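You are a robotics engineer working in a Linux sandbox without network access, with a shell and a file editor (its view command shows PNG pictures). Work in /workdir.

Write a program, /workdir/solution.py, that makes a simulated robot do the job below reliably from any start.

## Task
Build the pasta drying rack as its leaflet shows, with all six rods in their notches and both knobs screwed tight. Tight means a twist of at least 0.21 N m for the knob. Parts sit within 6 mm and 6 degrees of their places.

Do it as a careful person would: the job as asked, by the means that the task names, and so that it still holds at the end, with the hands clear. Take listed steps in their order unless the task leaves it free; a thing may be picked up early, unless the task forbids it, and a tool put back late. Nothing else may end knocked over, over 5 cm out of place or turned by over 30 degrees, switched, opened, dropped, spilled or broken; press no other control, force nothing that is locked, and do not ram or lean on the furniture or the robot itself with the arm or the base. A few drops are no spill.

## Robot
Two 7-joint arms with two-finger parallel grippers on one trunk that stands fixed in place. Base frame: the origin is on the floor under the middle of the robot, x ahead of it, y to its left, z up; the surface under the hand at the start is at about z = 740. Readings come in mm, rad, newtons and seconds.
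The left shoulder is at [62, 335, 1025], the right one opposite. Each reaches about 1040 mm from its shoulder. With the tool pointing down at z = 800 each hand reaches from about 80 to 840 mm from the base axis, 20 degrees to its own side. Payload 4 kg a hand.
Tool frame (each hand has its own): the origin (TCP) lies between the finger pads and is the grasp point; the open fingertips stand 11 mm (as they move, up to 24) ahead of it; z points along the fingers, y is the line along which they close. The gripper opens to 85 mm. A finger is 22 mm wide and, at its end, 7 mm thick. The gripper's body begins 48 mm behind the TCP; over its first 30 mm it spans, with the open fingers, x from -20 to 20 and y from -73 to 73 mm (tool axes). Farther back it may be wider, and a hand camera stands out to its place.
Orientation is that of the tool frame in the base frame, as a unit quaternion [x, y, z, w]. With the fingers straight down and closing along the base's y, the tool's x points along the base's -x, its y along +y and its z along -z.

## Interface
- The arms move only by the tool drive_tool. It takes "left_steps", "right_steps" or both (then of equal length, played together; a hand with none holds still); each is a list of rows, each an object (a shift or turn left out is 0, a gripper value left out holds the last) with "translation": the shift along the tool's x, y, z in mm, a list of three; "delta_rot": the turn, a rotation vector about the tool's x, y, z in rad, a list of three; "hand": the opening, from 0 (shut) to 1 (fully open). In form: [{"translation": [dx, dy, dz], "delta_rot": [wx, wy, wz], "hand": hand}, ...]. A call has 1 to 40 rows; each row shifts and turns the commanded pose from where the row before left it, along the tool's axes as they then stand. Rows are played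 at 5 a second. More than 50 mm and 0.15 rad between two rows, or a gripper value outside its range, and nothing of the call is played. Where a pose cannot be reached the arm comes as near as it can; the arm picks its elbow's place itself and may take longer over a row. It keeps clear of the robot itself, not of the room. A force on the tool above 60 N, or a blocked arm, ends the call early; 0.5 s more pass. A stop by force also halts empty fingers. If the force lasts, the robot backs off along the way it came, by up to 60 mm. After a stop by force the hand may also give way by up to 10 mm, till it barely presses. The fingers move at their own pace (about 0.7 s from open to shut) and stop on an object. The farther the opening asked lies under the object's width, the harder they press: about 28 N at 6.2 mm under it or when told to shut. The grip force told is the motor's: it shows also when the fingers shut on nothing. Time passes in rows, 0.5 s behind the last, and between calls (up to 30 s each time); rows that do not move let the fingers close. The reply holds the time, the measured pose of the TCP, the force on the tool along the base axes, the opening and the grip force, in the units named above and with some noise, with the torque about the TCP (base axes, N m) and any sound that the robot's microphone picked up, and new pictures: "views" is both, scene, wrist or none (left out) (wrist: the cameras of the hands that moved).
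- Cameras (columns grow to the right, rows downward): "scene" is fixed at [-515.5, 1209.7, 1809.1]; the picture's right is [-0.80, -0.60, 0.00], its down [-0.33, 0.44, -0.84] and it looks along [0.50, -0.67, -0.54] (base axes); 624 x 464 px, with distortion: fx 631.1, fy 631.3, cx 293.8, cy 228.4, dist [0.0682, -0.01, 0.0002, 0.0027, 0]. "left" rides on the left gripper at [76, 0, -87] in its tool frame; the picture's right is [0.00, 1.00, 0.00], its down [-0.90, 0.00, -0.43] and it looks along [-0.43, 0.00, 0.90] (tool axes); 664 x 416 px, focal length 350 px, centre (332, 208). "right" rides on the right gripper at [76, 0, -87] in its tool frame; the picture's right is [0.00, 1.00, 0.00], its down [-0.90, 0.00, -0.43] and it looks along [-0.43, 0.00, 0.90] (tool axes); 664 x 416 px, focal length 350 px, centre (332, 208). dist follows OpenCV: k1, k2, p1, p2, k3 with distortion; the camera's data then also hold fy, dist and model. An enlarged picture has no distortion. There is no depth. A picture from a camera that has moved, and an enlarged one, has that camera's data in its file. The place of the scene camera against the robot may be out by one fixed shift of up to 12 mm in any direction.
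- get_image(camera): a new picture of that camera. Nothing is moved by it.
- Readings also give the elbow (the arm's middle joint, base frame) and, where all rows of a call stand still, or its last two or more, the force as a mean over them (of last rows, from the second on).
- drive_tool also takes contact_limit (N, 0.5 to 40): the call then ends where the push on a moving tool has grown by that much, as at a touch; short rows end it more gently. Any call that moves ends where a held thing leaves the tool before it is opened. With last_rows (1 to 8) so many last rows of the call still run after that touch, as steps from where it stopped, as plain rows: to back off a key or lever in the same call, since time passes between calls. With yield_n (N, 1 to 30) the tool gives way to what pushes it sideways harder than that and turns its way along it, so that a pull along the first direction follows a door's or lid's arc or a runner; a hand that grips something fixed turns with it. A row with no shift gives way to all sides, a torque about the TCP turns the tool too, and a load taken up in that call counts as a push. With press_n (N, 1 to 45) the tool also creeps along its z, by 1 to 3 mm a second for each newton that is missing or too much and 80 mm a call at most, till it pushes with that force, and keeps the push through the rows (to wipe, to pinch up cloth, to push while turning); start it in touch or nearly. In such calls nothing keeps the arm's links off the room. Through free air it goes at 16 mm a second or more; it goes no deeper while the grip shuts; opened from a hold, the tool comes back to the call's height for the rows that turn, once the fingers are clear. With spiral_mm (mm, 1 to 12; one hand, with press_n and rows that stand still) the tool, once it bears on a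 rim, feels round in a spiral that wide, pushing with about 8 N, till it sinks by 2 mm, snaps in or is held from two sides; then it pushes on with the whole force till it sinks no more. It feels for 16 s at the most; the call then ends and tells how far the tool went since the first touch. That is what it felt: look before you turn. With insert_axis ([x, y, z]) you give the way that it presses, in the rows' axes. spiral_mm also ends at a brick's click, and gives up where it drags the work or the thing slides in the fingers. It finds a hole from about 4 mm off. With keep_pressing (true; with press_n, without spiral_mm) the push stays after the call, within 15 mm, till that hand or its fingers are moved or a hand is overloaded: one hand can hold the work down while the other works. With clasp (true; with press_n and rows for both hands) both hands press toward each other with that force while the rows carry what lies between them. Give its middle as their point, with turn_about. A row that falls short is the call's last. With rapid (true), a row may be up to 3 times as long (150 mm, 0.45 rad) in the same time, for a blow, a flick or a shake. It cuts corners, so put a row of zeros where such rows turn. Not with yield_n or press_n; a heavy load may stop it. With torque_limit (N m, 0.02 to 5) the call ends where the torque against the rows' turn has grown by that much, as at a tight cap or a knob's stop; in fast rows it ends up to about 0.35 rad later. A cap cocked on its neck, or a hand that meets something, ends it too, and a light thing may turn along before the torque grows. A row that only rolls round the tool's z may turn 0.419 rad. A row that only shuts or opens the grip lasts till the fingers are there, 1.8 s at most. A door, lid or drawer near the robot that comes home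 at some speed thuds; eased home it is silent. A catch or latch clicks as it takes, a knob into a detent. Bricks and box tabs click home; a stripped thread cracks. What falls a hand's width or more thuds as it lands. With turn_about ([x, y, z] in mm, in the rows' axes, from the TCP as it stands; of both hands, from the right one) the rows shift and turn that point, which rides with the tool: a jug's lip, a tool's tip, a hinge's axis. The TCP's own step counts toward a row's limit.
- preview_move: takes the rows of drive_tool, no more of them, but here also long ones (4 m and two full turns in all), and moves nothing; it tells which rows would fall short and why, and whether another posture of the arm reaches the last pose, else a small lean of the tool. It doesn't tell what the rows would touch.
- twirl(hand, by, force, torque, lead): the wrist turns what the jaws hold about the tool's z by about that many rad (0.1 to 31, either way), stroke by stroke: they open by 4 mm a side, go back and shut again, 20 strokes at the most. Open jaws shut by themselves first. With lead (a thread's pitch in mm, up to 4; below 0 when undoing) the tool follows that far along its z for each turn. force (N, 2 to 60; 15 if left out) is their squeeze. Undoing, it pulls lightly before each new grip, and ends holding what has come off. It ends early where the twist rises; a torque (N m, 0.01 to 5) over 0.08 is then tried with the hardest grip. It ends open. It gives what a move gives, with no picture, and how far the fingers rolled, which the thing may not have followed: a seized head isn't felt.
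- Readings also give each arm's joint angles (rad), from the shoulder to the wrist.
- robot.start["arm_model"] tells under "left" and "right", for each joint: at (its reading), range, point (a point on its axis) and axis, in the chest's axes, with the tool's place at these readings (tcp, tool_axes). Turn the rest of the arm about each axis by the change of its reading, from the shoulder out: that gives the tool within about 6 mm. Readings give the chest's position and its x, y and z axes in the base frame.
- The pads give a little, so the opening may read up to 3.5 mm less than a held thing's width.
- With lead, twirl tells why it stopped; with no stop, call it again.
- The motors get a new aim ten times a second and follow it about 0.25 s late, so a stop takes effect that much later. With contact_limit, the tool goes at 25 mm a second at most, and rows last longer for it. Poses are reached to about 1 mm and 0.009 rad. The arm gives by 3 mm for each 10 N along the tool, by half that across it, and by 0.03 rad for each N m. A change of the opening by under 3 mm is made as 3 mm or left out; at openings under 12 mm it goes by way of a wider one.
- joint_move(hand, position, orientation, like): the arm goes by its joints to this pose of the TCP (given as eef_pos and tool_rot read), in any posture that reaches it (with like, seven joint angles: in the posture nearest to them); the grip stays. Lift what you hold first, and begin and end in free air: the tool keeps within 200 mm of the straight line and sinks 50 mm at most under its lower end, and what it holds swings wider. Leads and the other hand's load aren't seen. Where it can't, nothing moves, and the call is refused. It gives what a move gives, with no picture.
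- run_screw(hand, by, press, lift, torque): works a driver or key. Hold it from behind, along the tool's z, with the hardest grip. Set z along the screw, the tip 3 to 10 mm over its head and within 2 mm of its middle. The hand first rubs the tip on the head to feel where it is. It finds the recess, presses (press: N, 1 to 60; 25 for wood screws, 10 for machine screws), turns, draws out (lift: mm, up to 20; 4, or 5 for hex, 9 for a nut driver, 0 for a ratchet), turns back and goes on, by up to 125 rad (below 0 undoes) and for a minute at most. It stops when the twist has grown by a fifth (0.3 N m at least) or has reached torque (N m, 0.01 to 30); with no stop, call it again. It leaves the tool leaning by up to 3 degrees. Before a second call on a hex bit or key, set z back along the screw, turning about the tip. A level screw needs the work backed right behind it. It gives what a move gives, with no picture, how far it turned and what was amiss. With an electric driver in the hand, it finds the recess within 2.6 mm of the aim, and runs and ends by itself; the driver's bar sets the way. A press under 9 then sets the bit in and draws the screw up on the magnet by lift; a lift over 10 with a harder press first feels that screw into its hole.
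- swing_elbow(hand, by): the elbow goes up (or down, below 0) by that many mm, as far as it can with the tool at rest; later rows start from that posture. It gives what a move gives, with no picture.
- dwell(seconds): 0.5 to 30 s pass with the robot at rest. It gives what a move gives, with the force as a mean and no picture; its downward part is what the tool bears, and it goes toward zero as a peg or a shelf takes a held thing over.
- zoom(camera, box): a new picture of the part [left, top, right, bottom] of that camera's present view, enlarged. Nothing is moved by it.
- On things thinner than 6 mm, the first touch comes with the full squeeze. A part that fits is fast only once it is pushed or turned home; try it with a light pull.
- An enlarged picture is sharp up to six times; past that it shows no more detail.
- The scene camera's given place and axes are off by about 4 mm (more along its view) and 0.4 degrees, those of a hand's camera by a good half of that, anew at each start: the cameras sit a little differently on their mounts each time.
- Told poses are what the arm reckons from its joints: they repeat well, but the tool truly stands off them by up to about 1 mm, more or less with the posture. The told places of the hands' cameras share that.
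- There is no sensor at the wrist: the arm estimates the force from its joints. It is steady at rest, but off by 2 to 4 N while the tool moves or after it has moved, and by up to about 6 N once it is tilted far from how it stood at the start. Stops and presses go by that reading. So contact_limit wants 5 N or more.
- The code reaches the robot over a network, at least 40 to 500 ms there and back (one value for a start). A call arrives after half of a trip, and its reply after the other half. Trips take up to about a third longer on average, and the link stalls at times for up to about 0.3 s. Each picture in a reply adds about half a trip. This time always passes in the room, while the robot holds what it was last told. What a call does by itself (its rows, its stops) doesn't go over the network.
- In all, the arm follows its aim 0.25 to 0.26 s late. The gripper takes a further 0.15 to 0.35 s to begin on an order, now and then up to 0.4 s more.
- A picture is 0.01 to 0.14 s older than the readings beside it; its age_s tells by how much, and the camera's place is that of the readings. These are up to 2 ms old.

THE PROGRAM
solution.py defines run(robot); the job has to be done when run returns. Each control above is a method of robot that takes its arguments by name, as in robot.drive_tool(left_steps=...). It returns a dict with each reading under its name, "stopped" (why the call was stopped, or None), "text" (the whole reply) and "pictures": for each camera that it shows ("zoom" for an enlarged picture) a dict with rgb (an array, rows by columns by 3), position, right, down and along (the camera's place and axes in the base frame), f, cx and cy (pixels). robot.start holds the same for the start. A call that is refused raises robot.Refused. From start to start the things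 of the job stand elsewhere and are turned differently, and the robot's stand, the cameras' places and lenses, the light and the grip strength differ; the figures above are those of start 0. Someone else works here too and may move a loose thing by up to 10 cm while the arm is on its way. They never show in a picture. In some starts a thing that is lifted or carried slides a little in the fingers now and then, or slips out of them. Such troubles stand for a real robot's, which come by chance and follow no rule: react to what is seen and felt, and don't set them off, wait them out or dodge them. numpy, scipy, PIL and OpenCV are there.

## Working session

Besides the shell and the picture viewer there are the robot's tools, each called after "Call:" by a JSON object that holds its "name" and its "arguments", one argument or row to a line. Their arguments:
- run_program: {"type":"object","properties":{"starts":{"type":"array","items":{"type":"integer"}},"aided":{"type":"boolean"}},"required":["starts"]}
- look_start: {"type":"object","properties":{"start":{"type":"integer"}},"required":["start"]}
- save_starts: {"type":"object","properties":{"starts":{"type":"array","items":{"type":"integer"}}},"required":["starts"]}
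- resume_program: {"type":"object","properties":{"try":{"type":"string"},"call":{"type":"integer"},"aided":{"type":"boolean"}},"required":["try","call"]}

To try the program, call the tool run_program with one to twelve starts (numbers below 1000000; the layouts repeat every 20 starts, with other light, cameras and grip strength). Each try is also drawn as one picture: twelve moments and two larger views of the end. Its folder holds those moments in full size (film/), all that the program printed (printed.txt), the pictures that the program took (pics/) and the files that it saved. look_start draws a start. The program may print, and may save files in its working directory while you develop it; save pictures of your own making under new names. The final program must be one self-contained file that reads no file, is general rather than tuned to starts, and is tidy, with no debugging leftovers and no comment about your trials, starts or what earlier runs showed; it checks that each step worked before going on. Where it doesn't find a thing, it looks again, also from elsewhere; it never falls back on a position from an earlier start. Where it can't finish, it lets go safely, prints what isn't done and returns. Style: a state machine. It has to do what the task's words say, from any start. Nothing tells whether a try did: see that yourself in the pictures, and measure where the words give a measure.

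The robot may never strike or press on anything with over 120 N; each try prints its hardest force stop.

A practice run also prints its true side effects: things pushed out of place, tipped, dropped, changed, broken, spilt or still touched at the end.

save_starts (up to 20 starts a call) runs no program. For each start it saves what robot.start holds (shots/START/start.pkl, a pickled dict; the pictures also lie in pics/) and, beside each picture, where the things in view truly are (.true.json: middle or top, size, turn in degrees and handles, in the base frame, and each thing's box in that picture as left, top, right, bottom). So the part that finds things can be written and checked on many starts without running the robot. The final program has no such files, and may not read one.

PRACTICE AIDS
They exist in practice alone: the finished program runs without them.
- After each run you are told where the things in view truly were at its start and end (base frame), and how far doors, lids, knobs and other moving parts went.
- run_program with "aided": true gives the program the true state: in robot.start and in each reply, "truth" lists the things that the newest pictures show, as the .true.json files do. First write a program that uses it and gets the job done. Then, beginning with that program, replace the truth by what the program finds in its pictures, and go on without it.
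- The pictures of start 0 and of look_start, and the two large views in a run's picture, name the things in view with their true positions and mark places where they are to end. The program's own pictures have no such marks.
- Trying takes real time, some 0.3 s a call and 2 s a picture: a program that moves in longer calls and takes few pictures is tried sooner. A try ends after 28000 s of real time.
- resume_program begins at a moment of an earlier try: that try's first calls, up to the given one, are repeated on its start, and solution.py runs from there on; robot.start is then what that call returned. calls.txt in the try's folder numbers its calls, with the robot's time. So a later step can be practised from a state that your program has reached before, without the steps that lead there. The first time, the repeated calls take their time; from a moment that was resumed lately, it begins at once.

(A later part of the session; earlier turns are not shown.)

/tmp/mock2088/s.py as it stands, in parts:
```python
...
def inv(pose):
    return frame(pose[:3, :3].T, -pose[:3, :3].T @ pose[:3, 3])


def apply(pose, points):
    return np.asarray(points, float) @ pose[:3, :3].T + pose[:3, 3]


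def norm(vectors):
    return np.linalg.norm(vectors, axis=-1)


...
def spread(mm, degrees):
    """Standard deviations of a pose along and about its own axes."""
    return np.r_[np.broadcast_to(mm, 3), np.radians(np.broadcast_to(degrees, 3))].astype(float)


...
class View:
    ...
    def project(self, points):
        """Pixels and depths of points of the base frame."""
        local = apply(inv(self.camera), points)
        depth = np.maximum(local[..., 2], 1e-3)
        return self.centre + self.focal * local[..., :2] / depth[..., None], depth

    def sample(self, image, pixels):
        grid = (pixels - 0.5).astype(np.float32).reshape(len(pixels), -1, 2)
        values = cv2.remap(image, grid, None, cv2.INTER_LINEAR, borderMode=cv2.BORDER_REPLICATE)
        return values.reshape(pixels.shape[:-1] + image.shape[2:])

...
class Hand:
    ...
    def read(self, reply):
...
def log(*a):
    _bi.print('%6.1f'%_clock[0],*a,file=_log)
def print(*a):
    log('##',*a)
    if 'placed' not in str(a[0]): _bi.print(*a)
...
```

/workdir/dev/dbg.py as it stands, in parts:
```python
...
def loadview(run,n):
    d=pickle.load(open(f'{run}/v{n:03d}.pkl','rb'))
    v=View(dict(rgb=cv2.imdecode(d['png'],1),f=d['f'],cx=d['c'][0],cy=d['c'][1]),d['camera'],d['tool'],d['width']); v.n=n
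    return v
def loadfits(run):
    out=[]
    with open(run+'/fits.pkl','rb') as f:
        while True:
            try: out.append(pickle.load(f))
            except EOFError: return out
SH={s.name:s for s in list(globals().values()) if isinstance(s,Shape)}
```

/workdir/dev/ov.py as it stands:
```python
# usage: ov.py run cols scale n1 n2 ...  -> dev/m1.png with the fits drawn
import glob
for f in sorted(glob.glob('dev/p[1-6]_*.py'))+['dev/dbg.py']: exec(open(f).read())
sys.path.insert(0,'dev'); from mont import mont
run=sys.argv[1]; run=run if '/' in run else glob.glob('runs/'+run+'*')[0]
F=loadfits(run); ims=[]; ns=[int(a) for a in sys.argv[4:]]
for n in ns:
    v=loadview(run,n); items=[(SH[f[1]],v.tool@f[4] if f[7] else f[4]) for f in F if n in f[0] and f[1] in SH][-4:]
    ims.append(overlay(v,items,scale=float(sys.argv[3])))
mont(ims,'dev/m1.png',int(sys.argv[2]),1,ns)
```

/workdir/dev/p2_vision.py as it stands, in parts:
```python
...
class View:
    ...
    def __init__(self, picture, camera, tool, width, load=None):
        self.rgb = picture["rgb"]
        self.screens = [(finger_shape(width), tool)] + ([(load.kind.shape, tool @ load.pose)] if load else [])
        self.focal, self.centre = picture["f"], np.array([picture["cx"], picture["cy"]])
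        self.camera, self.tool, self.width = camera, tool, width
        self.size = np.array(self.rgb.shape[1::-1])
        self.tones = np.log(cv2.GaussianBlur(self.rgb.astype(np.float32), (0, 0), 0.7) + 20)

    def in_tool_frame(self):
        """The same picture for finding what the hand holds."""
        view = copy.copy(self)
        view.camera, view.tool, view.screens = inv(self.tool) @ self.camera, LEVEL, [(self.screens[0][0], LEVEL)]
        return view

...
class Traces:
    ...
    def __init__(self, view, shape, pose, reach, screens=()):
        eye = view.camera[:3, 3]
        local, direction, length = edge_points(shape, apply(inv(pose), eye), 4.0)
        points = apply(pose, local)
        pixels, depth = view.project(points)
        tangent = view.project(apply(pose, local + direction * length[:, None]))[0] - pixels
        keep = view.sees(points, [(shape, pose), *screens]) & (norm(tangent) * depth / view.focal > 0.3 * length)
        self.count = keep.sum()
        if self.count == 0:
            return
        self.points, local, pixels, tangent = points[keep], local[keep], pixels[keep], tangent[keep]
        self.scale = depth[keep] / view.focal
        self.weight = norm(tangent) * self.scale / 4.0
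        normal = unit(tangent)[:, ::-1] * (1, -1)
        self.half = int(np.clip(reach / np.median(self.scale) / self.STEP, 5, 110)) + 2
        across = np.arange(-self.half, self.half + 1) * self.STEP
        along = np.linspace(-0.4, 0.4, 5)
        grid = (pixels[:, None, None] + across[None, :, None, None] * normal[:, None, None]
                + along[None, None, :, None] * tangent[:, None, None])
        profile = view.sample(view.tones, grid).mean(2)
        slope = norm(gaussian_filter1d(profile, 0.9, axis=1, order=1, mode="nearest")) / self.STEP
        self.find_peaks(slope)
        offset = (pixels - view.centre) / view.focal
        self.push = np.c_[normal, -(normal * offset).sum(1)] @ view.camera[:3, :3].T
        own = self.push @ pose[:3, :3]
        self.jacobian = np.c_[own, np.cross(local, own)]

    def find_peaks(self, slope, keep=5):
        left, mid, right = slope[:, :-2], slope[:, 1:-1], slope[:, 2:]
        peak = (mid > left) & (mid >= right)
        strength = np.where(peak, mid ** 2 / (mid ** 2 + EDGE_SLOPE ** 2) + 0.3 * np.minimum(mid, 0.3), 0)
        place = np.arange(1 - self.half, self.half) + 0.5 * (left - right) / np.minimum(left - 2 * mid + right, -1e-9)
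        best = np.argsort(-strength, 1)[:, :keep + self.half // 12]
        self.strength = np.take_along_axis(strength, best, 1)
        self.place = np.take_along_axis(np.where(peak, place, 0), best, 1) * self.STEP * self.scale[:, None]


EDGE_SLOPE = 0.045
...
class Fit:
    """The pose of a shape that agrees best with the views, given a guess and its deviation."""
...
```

```bash
cd /workdir; r=$(ls -d runs/* | tail -1); echo $r; wc -l $r/log.txt; grep -v jump $r/log.txt | cut -c1-170 | head -90
```

```text
runs/011_start15
288 runs/011_start15/log.txt
   0.0 STATE survey call 0
  82.4 calibrated left 4 [1.46 -2.11 2.39 -0.01 -0.05 -0.19] [394.7, 170.5, 793.6] [-16.6, 0.0, -0.0]
 123.1 calibrated right 4 [0.73 -1.46 1.47 -0.29 0.13 0.08] [394.9, 170.9, 793.7] [-16.4, -0.1, -0.1]
 123.1 STATE choose call 58
 123.1 STATE pick call 58 post left tilt 40/49 [446.0, 417.0, 764.0] [90.0, 0.0, 90.0] -> [284.5, 203.7, 869.5] [163.6, 0.1, 0.1]
 136.5    fit post [15, 16] [445.7, 417.1, 764.0] [89.9, 0.3, 89.9] d [0.05 -0.04 -0.25 -0.08 -0.14 -0.34] sup 0.94 len 658
 140.1   settled [[-0.35, -0.35, -0.12]] dt 1.1
 142.1   guarded left left [ 0.   0.4 -0.7] F [-0.9 -0.3 -1. ]
 148.4    fit post* [17] [-4.3, 0.0, 13.8] [89.9, 0.3, -128.8] d [0.04 0.78 -0.00 0.88 -0.09 -0.01] sup 0.93 len 185
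 148.4 STATE align call 76
 162.5    fit post* [18] [-5.7, 0.0, 16.3] [89.9, 0.4, -130.2] d [-0.04 -2.81 -0.56 -1.39 -0.07 0.01] sup 0.76 len 206
 162.5    fit base [18] [394.3, 170.4, 793.7] [-16.6, -0.1, -0.1] d [-0.37 -0.72 0.07 0.00 0.03 -0.19] sup 0.90 len 248
 164.7    fit post* [19] [-5.6, 0.0, 16.4] [89.9, 0.3, -130.1] d [0.01 -0.06 -0.10 0.08 0.00 -0.00] sup 0.78 len 206
 164.7    fit base [18, 19] [394.7, 170.0, 794.0] [-16.6, -0.0, -0.1] d [0.48 -0.20 0.23 0.01 0.04 0.05] sup 0.89 len 572
 165.7 STATE insert call 86
 177.3   settled [[0.98, 0.17, 0.14]] dt 10.8
 178.8    STOP left stopped in row 4 (left hand): the force on the tool changed by as much as was asked; the commanded pose now lies on the row's line, as far along as th
 178.8   guarded left left [-0.1 -0.4 37.3] F [-0.5 -0.5  1.4]
 192.2   settled [[0.03, 0.08, -0.42]] dt 10.7
 193.6    STOP left stopped in row 4 (left hand): the force on the tool changed by as much as was asked; the commanded pose now lies on the row's line, as far along as th
 193.6   guarded left left [ 0.2 -0.4 37.3] F [0.3 0.9 2.3]
 207.2   settled [[0.82, 0.42, -0.32]] dt 10.7
 211.2   guarded left left [0.8 0.9 1.2] F [-3.1  2.3  3. ]
 215.0 STATE check call 132
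 218.6    fit post [20, 21] [285.0, 203.4, 869.1] [162.3, -0.2, -0.0] d [-0.20 1.42 -0.00 -0.03 -0.10 -1.59] sup 0.91 len 592
 218.6    fit base [20, 21] [394.8, 170.5, 793.4] [-16.7, 0.0, -0.0] d [-0.08 0.50 -0.53 0.03 0.03 -0.07] sup 0.84 len 950
 218.6 ## post placed: 0.5 mm and 1.1 degrees off its seat
 218.6 STATE choose call 137
 218.6 STATE pick call 137 post left tilt 40/49 [446.0, 355.0, 764.0] [90.0, 0.0, 90.0] -> [505.0, 137.6, 869.4] [163.3, -0.0, 0.0]
 235.9    fit post [22, 23] [446.1, 355.1, 764.1] [89.8, 0.3, 89.9] d [0.09 0.12 0.14 -0.06 -0.19 -0.26] sup 0.91 len 658
 239.5   settled [[0.2, 0.58, 0.39]] dt 1.1
 241.5   guarded left left [ 0.  -0.6  0.1] F [ 1.5  3.3 -0.7]
 247.8    fit post* [24] [-4.7, -0.1, 14.2] [90.0, 0.0, -129.7] d [-0.07 0.98 0.02 0.14 0.04 0.01] sup 0.87 len 189
 247.8 STATE align call 156
 263.9    fit post* [25] [-6.2, -0.1, 15.9] [90.1, 0.1, -130.5] d [-0.00 -2.27 0.06 -0.79 -0.14 -0.00] sup 1.00 len 189
 263.9    fit base [25] [394.7, 170.9, 793.4] [-16.5, 0.0, -0.0] d [-0.21 0.27 -0.03 -0.00 0.01 0.16] sup 0.97 len 251
 266.2    fit post* [26] [-6.3, -0.1, 15.9] [90.1, 0.1, -130.4] d [0.02 -0.04 0.05 0.11 0.02 0.01] sup 0.79 len 206
 266.2    fit base [25, 26] [394.8, 170.8, 793.4] [-16.5, 0.0, -0.0] d [0.13 0.01 0.02 -0.00 0.01 0.03] sup 0.91 len 536
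 267.2 STATE insert call 167
 271.1   settled [[0.16, 0.21, 0.13]] dt 3.0
 272.8    STOP left stopped in row 5 (left hand): the force on the tool changed by as much as was asked; the commanded pose now lies on the row's line, as far along as th
 272.8   guarded left left [ 0.4  0.9 35.8] F [ 0.7  0.1 -0.1]
 276.6   settled [[0.2, -0.18, 0.66]] dt 1.1
 278.3    STOP left stopped in row 5 (left hand): the force on the tool changed by as much as was asked; the commanded pose now lies on the row's line, as far along as th
 278.3   guarded left left [ 0.   0.7 36. ] F [-2.   1.1 -0.1]
 286.0   settled [[-0.24, -0.2, -0.03]] dt 5.0
 290.0   guarded left left [0.5 0.4 3.1] F [-1.8  0.5  7.4]
 295.1 STATE check call 190
 298.8    fit post [27, 28] [506.0, 139.0, 870.6] [162.4, -0.0, -0.2] d [-0.49 0.52 -0.00 -0.12 -0.14 -1.17] sup 0.96 len 580
 298.8    fit base [27, 28] [394.3, 170.7, 793.6] [-16.5, 0.1, 0.0] d [-0.40 -0.26 0.19 0.08 0.06 -0.05] sup 0.82 len 1144
 298.8 ## post placed: 2.1 mm and 1.1 degrees off its seat
 298.8 STATE choose call 195
 298.8 STATE pick call 195 notched arm left tilt 0/0 [449.0, 549.0, 761.0] [-90.0, 0.0, 0.0] -> [504.8, 137.8, 948.4] [163.5, -0.1, -0.0]
 311.4    fit arm [29, 30] [449.0, 549.4, 759.8] [-90.1, -0.8, -0.3] d [-0.37 -0.04 -1.24 -0.35 -0.84 -0.07] sup 0.90 len 1399
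 315.1   settled [[-0.31, -0.29, 0.78]] dt 1.1
 317.1   guarded left left [-0.3  0.4 -1.2] F [-1.5  1.2 -1.1]
 323.3    fit arm* [31] [-0.2, -0.1, 14.2] [90.4, -0.4, 179.8] d [-0.14 -0.34 0.40 -0.32 0.06 0.11] sup 0.90 len 332
 323.3 STATE align call 213
 330.5    fit arm* [32] [-0.3, -0.1, 14.2] [90.2, -0.4, 179.8] d [0.00 -0.13 -0.02 0.06 0.00 0.20] sup 0.89 len 330
 330.5    fit post [32] [505.0, 137.7, 870.5] [162.3, -0.1, -0.1] d [0.56 1.59 -0.15 0.02 -0.10 -0.10] sup 0.73 len 228
 333.1    fit arm* [33] [-0.2, -0.2, 14.0] [90.2, -0.4, 179.9] d [-0.01 0.13 0.17 0.07 -0.01 -0.01] sup 0.94 len 330
 333.1    fit post [32, 33] [504.8, 137.8, 870.1] [162.5, -0.3, -0.2] d [0.19 -0.07 -0.35 -0.01 -0.16 0.25] sup 0.70 len 464
 334.3 STATE insert call 222
 340.5   settled [[0.16, 0.25, -0.31], [0.09, 0.27, -0.32]] dt 4.9
 343.9   guarded left left [-0.2 -0.2  1.4] F [ 0.7  0.9 -0.6]
 347.9 STATE check call 232
 351.5    fit arm [34, 35] [504.8, 137.4, 948.2] [163.8, -0.5, -0.2] d [0.24 -0.07 -0.30 -0.10 -0.33 -0.00] sup 0.89 len 1347
 351.5    fit post [34, 35] [504.8, 137.9, 869.5] [161.9, -0.2, -0.2] d [0.05 -0.07 -0.62 -0.05 0.14 -0.62] sup 0.86 len 311
 351.5 ## notched arm placed: 0.3 mm and 0.6 degrees off its seat
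 351.5 STATE choose call 237
 351.5 STATE pick call 237 notched arm left tilt 0/0 [449.0, 485.0, 761.0] [-90.0, 0.0, 0.0] -> [283.2, 202.0, 947.7] [-16.5, 0.1, 0.0]
 361.5    fit arm [36, 37] [449.0, 485.3, 760.4] [-90.1, -0.6, -0.0] d [-0.26 0.03 -0.62 -0.05 -0.55 -0.12] sup 0.89 len 1405
 365.1   settled [[0.04, -0.53, 0.57]] dt 1.1
 367.2   guarded left left [ 0.3 -0.9 -0.6] F [ 1.1 -1.1  2.3]
 373.3    fit arm* [38] [-0.3, -0.1, 15.2] [90.3, -0.3, 179.2] d [-0.07 0.11 -0.21 -0.43 0.16 0.04] sup 0.91 len 336
 373.3 STATE align call 255
 385.1    fit arm* [39] [-0.1, -0.3, 17.7] [90.4, -0.3, 178.8] d [-0.19 0.24 -2.44 -0.33 0.01 -0.12] sup 0.82 len 346
 385.1    fit post [39] [283.5, 202.8, 868.2] [162.8, -0.3, -0.1] d [0.17 -0.86 -0.08 0.02 -0.00 0.38] sup 0.70 len 225
 387.7    fit arm* [40] [-0.2, -0.5, 17.8] [90.3, -0.2, 178.8] d [-0.26 -0.07 -0.11 -0.07 -0.08 0.17] sup 0.84 len 346
 387.7    fit post [39, 40] [284.3, 203.1, 869.2] [162.8, -0.2, -0.1] d [-0.67 -0.52 0.94 0.04 0.12 0.02] sup 0.67 len 456
 388.9 STATE insert call 265
 395.1   settled [[0.25, -0.13, 0.16], [0.25, -0.13, 0.11]] dt 5.0
 398.5   guarded left left [ 0.9 -0.5  2.5] F [-0.3 -1.8  5.9]
 403.3 STATE check call 276
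 406.9    fit arm [41, 42] [284.3, 203.3, 947.6] [-16.3, 0.1, -0.5] d [-0.99 1.06 -1.17 -0.67 -0.27 0.20] sup 0.83 len 1373
 406.9    fit post [41, 42] [284.4, 203.3, 869.1] [163.3, -0.0, 0.0] d [0.03 -0.23 -0.09 0.10 0.14 0.50] sup 0.78 len 288
 406.9 ## notched arm placed: 0.6 mm and 0.6 degrees off its seat
 406.9 STATE choose call 281
 406.9 STATE pick call 281 rod left tilt 0/0 [448.0, -160.0, 764.0] [4.0, 0.0, 90.0] -> [386.2, 144.2, 953.2] [73.5, -0.0, 90.1]
 419.8    fit rod [43, 44] [447.8, -158.8, 764.1] [3.4, -0.3, 89.6] d [-0.16 0.08 -1.19 -0.40 -0.64 0.30] sup 0.91 len 683
```

```bash
cd /workdir; r=runs/011_start15; grep -v jump $r/log.txt | cut -c1-150 | sed -n '91,112p'; grep -E "placed|guarded|settled|STOP" $r/log.txt | cut -c1-120 | sed -n '38,200p'; tail -7 $r/log.txt | cut -c1-200
```

```text
 425.4   settled [[0.02, 0.23, 0.13]] dt 3.0
 427.4   guarded left left [-0.5 -0.2  0.1] F [ 0.7 -1.8  0.3]
 433.8    fit rod* [45] [-42.1, -0.2, 17.4] [-90.0, -0.1, -89.2] d [0.25 -0.65 -0.00 0.79 -0.01 -0.00] sup 0.90 len 165
 433.8 STATE align call 301
 440.6    fit rod* [46] [-42.2, -0.3, 16.6] [-89.9, -0.1, -89.9] d [0.07 0.78 -0.14 -0.74 -0.08 0.00] sup 0.87 len 167
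 440.6    fit arm [46] [284.6, 203.6, 948.1] [-16.2, 0.2, -0.5] d [0.20 0.41 0.54 -0.03 0.12 0.10] sup 0.83 len 643
 440.6    fit arm [46] [505.8, 139.4, 949.5] [163.8, -0.5, -0.2] d [0.00 0.00 0.00 0.00 0.00 0.00] sup 0.00 len 0
 443.6    fit rod* [47] [-40.9, -0.3, 16.5] [-89.9, -0.1, -90.0] d [0.02 0.05 1.34 -0.09 -0.01 0.00] sup 0.86 len 164
 443.6    fit arm [46, 47] [284.6, 203.6, 948.2] [-16.2, 0.3, -0.6] d [0.05 0.00 0.07 -0.03 0.13 0.03] sup 0.84 len 643
 443.6    fit arm [46, 47] [505.1, 137.3, 948.7] [163.7, -0.5, -0.2] d [0.09 2.28 -0.85 0.03 0.04 -0.10] sup 0.87 len 636
 444.7 STATE insert call 310
 456.4   settled [[0.16, 0.27, 0.52], [-0.06, -0.45, 0.07]] dt 10.7
 458.4   guarded left left [ 0.1 -0.4  1.7] F [-1.8 -1.1  3.2]
 462.8 STATE check call 326
 466.4    fit rod [48, 49] [387.5, 143.4, 952.7] [73.3, -0.0, 90.0] d [0.38 -0.19 0.20 0.26 -0.09 0.08] sup 0.83 len 656
 466.4    fit arm [48, 49] [283.7, 203.5, 948.5] [-16.2, 0.3, -0.5] d [-0.83 -0.36 0.32 0.10 -0.01 0.03] sup 0.82 len 146
 466.4    fit arm [48, 49] [505.1, 137.6, 948.4] [163.6, -0.5, -0.1] d [-0.70 -0.65 -0.64 0.10 -0.00 -0.03] sup 0.87 len 1475
 466.4 ## rod placed: 1.2 mm and 0.1 degrees off its seat
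 466.4 STATE choose call 331
 466.4 STATE pick call 331 rod left tilt 0/0 [411.0, -162.0, 764.0] [4.0, 0.0, 90.0] -> [401.6, 198.1, 954.2] [73.5, -0.0, 90.1]
 474.9    fit rod [50, 51] [410.7, -162.2, 763.1] [3.3, -0.3, 89.8] d [-0.35 -0.85 0.22 -0.20 -0.65 0.27] sup 0.92 len 691
 480.6   settled [[-0.22, -0.41, -0.29]] dt 3.2
 480.6   settled [[-0.22, -0.41, -0.29]] dt 3.2
 482.6   guarded left left [-0.3 -0.2 -0.6] F [-1.7 -0.6  1.1]
 511.2   settled [[0.14, 0.76, 0.71], [-0.27, -0.6, -0.49]] dt 10.7
 513.2   guarded left left [ 0.5 -0.1  1.6] F [ 1.1 -1.1  2.6]
 521.0 ## rod placed: 0.7 mm and 0.3 degrees off its seat
 532.4   settled [[-0.17, -0.05, 0.56]] dt 1.1
 534.4   guarded left left [ 0.1  0.1 -0.8] F [ 0.3 -0.2  0.7]
 563.7   settled [[-0.43, -0.39, -0.35], [-0.3, 0.07, -0.25]] dt 10.7
 565.7   guarded left left [ 0.6 -0.2  0.7] F [ 1.6 -2.2 -0.6]
 573.5 ## rod placed: 1.4 mm and 0.2 degrees off its seat
 586.2   settled [[-0.22, 0.07, -0.42]] dt 1.1
 588.4   guarded left left [-0.3  0.2  0.9] F [ 0.9 -2.4 -1. ]
 616.8   settled [[-0.27, 0.01, -0.62], [-0.47, -0.66, -0.01]] dt 10.8
 618.8   guarded left left [0.2 0.4 1.4] F [ 0.6 -2.   1.1]
 626.4 ## rod placed: 2.4 mm and 0.8 degrees off its seat
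 640.4   settled [[0.04, -0.29, 0.2]] dt 3.1
 642.4   guarded left left [-0.4  0.2 -0.2] F [ 1.3  0.7 -0.4]
 671.5   settled [[0.04, 0.45, -0.65], [-0.22, -0.42, 0.0]] dt 10.8
 673.5   guarded left left [0.  0.4 0.3] F [ 0.6 -1.3 -0.2]
 681.1 ## rod placed: 0.7 mm and 0.3 degrees off its seat
 693.9   settled [[-0.66, 0.07, -0.21]] dt 1.1
 695.9   guarded left left [ 0.4 -0.1 -0. ] F [ 1.4 -1.7  0.6]
 722.8   settled [[0.37, -0.29, 0.22], [0.51, 0.15, -0.24]] dt 8.8
 724.8   guarded left left [-0.3 -0.   1.3] F [-0.8 -2.1  1.2]
 732.5 ## rod placed: 2.9 mm and 0.5 degrees off its seat
 745.7   settled [[-0.31, 0.19, -0.08]] dt 1.1
 747.7   guarded left left [0.8 0.1 4.3] F [-1.1 -0.2  6.4]
 732.5 STATE choose call 570
 732.5 STATE pick call 570 keeper strip left tilt 0/0 [537.0, -154.0, 763.0] [-176.0, 0.0, 0.0] -> [503.4, 139.1, 964.6] [-16.5, 0.1, 0.0]
 738.4   jump left [537.0, -154.0, 852.8] [-86.0, 0.0, 180.0] dq 0.02 dt 4.3
 742.1    fit keeper [85, 86] [536.3, -155.1, 763.7] [-176.7, -1.0, 0.2] d [0.74 1.07 0.72 0.19 -0.97 -0.71] sup 0.92 len 955
 745.7   settled [[-0.31, 0.19, -0.08]] dt 1.1
 747.7   guarded left left [0.8 0.1 4.3] F [-1.1 -0.2  6.4]
 748.8 ## PICK: the fingers met something on their way to the keeper strip
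```

View /workdir/runs/011_start15/film.png

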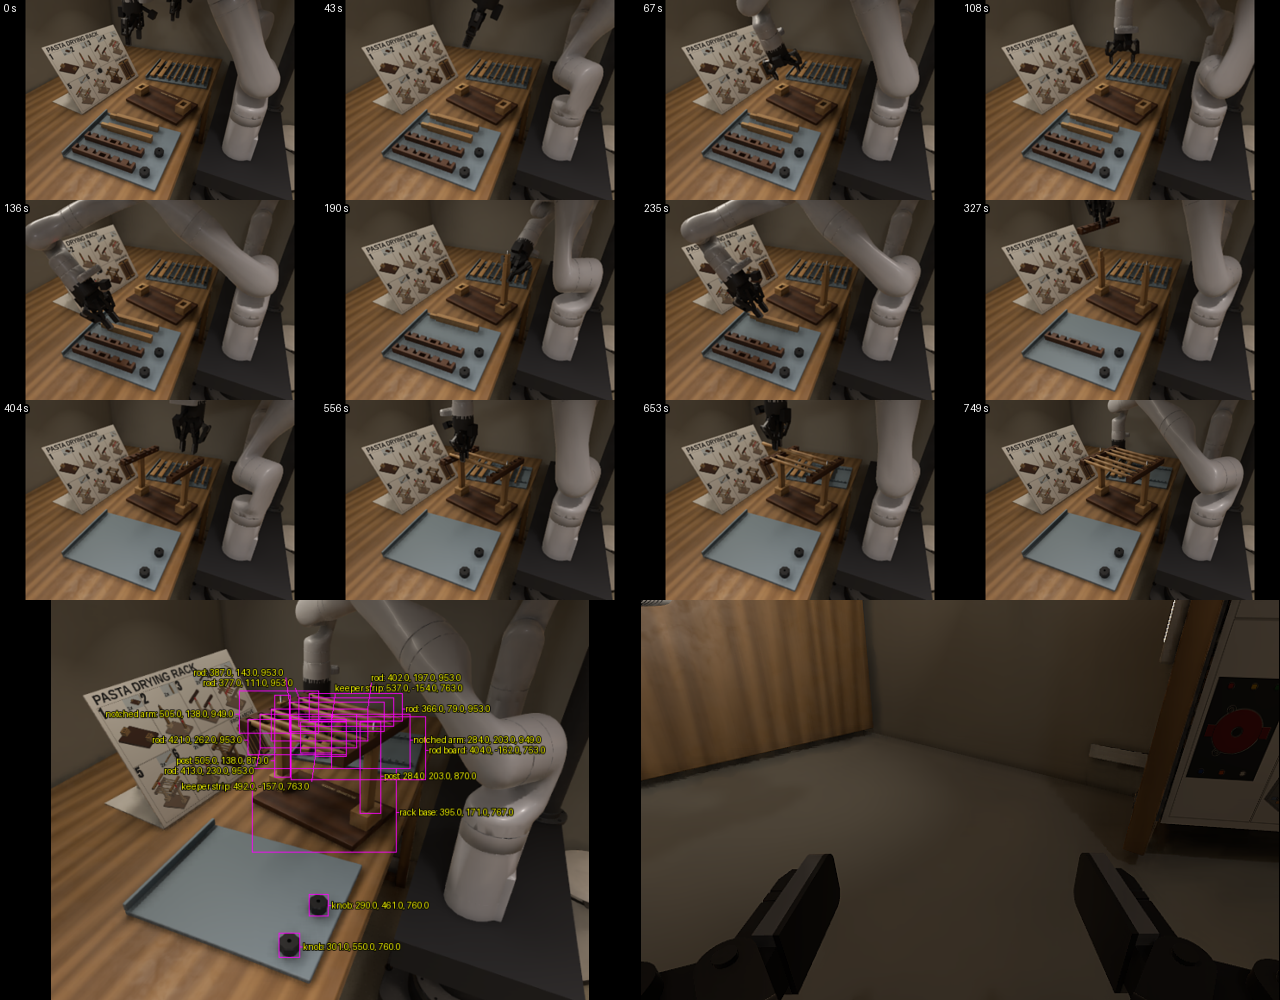

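```bash
cd /workdir; python3 dev/ov.py 011 2 1.15 85 86 19 26 33 47 2>&1 | tail -3; python3 - <<'E'
import glob
for f in sorted(glob.glob('dev/p[1-6]_*.py'))+['dev/dbg.py']: exec(open(f).read())
F=loadfits('runs/011_start15'); K=[f for f in F if f[1]=='keeper'][-1][4]
for n in (85,86):
  v=loadview('runs/011_start15',n)
  for z in (3,-13):
    xs=np.arange(-45,-10,1.0); P=np.array([[apply(K,[x,y,z]) for y in range(-40,41,4)] for x in xs])
    print(n,z,v.sample(v.rgb,v.project(P)[0]).mean((1,2)).round().astype(int), 'cam',apply(inv(K),v.camera[:3,3]).round())
E
```

```text
85 3 [132 128 123 122 118 117 114 112 109 106 103 100 100  99 127 146 142 143 143 114  55  33  29  12  14  13  17  25  42  86  90  91 102 154 149] cam [  3.  75. 173.]
85 -13 [128 125 123 121 119 116 114 110 108 107 111 140 144 143 142 143 121  78  32  35  14  12  13  13  17  26  39  85  90  91  89 144 151 148 146] cam [  3.  75. 173.]
86 3 [135 134 133 133 133 132 131 130 129 126 124 122 120 119 124 136 136 136 135 108  64  30  31  29  27  26  25  10   8   8   9  20 138 153 150] cam [ 68.  76. 187.]
86 -13 [127 124 123 122 120 122 131 136 136 136 132 102  61  30  30  29  28  26  25  22   8   8   9   9  28 140 152 150 149 148 149 136 114 115 113] cam [ 68.  76. 187.]
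```

View /workdir/dev/m1.png

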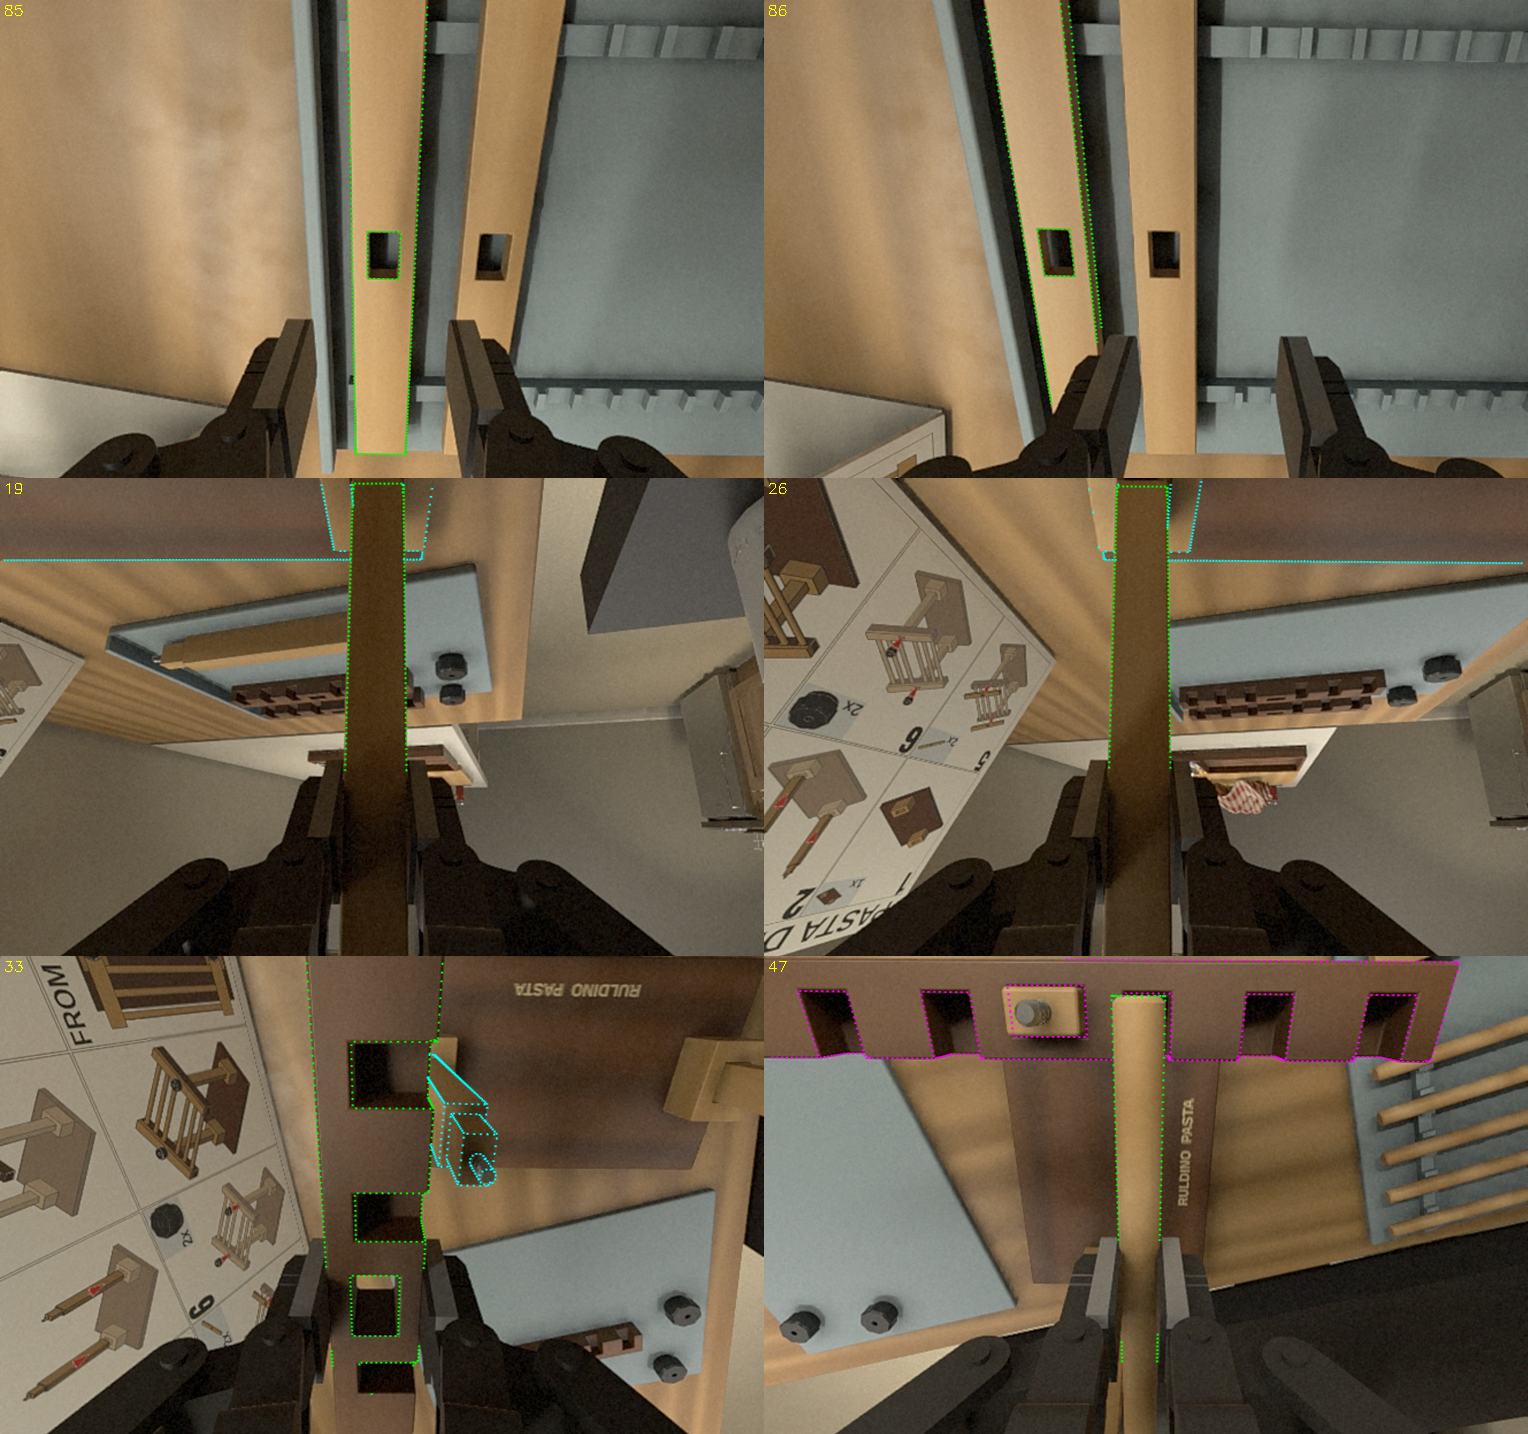

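```bash
cd /workdir; cat > dev/t8.py <<'E'
import glob,sys
for f in sorted(glob.glob('dev/p[1-6]_*.py'))+['dev/dbg.py']: exec(open(f).read())
run='runs/011_start15'; F=loadfits(run); res={}
for ns,name,guess,dev,pose,scr,sup,held in F:
    vs=[loadview(run,n) for n in ns]; scr=[(SH[a],b) for a,b in scr]
    if held:
        f=Fit([v.in_tool_frame() for v in vs],SH[name],pose,np.maximum(dev,spread(np.where(dev[:3]>.8,2,0),0)))
        res.setdefault(name+'*',[]).append((f.pose[:3,3]-pose[:3,3]).round(1)[[0,2]].tolist()+[round(f.support,2)])
    elif len(ns)==2 and dev[0]==3 and dev[2]==3:
        f=Fit(vs,SH[name],pose,spread(1,.5),scr)
        d=[Fit([v],SH[name],f.pose,spread(2,.1),scr).pose[2,3]-f.pose[2,3] for v in vs]
        res.setdefault(name,[]).append([round(f.pose[2,3],1),round(d[0],1),round(d[1],1),round(f.support,2)])
for k,v in res.items(): print(k,np.array(v).tolist())
E
export OMP_NUM_THREADS=1; python3 dev/t8.py; cp dev/p2_vision.py /tmp/p2_old.py; python3 - <<'E'
s=open('/workdir/dev/p2_vision.py').read()
s=s.replace("self.tones = np.log(cv2.GaussianBlur(self.rgb.astype(np.float32), (0, 0), 0.7) + 20)","self.smooth = cv2.GaussianBlur(self.rgb.astype(np.float32), (0, 0), 0.7) + 20")
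s=s.replace('''        profile = view.sample(view.tones, grid).mean(2)
        slope = norm(gaussian_filter1d(profile, 0.9, axis=1, order=1, mode="nearest")) / self.STEP
        self.find_peaks(slope)
''','''        profile = view.sample(view.smooth, grid).mean(2)
        slope = gaussian_filter1d(profile, 0.9, axis=1, order=1, mode="nearest") / self.STEP
        self.find_peaks(norm(slope), norm(slope / profile)[:, 1:-1])
''')
s=s.replace("def find_peaks(self, slope, keep=5):","def find_peaks(self, slope, contrast, keep=5):")
s=s.replace("mid ** 2 / (mid ** 2 + EDGE_SLOPE ** 2) + 0.3 * np.minimum(mid, 0.3), 0)","contrast ** 2 / (contrast ** 2 + EDGE_SLOPE ** 2) + 0.3 * np.minimum(contrast, 0.3), 0)")
open('/workdir/dev/p2_vision.py','w').write(s)
E
echo; python3 dev/t8.py
```

```text
post [[764.0, -0.4, -0.3, 0.94], [764.1, -0.7, -0.6, 0.91]]
post* [[0.0, -0.0, 0.93], [-0.2, 0.5, 0.76], [0.0, 0.3, 0.78], [0.2, -0.3, 0.87], [-0.5, 0.2, 0.72], [-0.2, 0.0, 0.8]]
arm [[759.7, 0.1, 0.0, 0.9], [760.4, -0.1, -0.4, 0.89]]
arm* [[-0.0, 0.0, 0.9], [-0.0, 0.0, 0.89], [-0.0, 0.0, 0.93], [-0.0, 0.0, 0.91], [0.0, 0.0, 0.83], [-0.1, 0.1, 0.85]]
rod [[764.1, 0.1, 1.4, 0.91], [763.1, 0.3, 1.4, 0.92], [764.4, 1.3, -0.2, 0.95], [763.7, 0.5, -0.4, 0.95], [764.9, 0.8, -1.1, 0.88], [763.1, 1.7, -0.8, 0.92]]
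rod* [[0.0, 0.1, 0.89], [-0.0, -0.1, 0.87], [0.1, -0.0, 0.86], [0.0, -0.1, 0.89], [0.0, 0.3, 0.91], [0.0, -0.2, 0.96], [0.0, 0.0, 0.92], [0.0, 0.7, 0.82], [0.3, -0.0, 0.94], [0.0, -0.0, 0.9], [0.0, 0.0, 0.88], [0.0, 0.0, 0.93], [-0.0, -0.0, 0.92], [0.0, 0.2, 0.81], [0.6, -0.0, 0.87], [0.0, -0.0, 0.9], [0.0, -0.0, 0.89], [0.1, -0.2, 0.89]]
keeper [[763.7, -0.8, 0.6, 0.92]]

post [[763.8, -1.2, -0.7, 0.93], [764.0, -1.4, -0.9, 0.89]]
post* [[-0.4, 0.5, 0.91], [-0.3, -0.9, 0.75], [0.9, -0.1, 0.86], [-0.0, 0.0, 0.84], [0.1, -0.1, 0.77], [-0.2, -0.7, 0.8]]
arm [[759.8, 0.1, 0.1, 0.9], [760.5, -0.1, -0.3, 0.9]]
arm* [[0.1, -0.0, 0.9], [0.1, -0.1, 0.9], [0.1, -0.1, 0.94], [0.3, -0.3, 0.93], [-0.1, 0.2, 0.81], [0.1, -0.1, 0.84]]
rod [[764.0, -0.5, 0.7, 0.89], [763.1, -0.1, 1.0, 0.92], [764.1, 0.6, -0.2, 0.96], [763.5, -0.0, -0.3, 0.97], [764.4, 0.1, -0.3, 0.89], [763.0, 0.2, -0.6, 0.94]]
rod* [[-0.0, -0.5, 0.92], [0.0, -0.7, 0.86], [0.0, 0.3, 0.87], [0.1, -0.7, 0.92], [-0.0, -0.3, 0.89], [-0.1, 0.2, 0.95], [-0.0, -0.5, 0.94], [0.0, 0.7, 0.82], [0.3, 0.2, 0.93], [0.1, -0.5, 0.93], [-0.0, 0.3, 0.91], [-0.1, 0.4, 0.9], [-0.0, -0.5, 0.94], [0.0, -0.1, 0.84], [-0.0, 0.2, 0.91], [-0.0, -0.7, 0.91], [-0.0, 0.3, 0.9], [0.2, 0.1, 0.89]]
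keeper [[763.3, -1.1, -0.5, 0.96]]
```

```bash
cd /workdir; ls dev; wc -l dev/p*_*.py
```

```text
build.sh
dbg.py
devhooks.py
exp1.py
geo.py
jobhooks.py
lay.py
lib0.py
m1.png
m2.png
mock.py
mont.py
ov.py
p1_geometry.py
p2_vision.py
p3_arm.py
p4_parts.py
p5_plan.py
p6_find.py
p7_job.py
patch.py
resume.sh
t1.py
t2.py
t3.py
t4.py
t5.py
t6.py
t7.py
t8.py
  261 dev/p1_geometry.py
  160 dev/p2_vision.py
  234 dev/p3_arm.py
  153 dev/p4_parts.py
  303 dev/p5_plan.py
   34 dev/p6_find.py
  263 dev/p7_job.py
 1408 total
```

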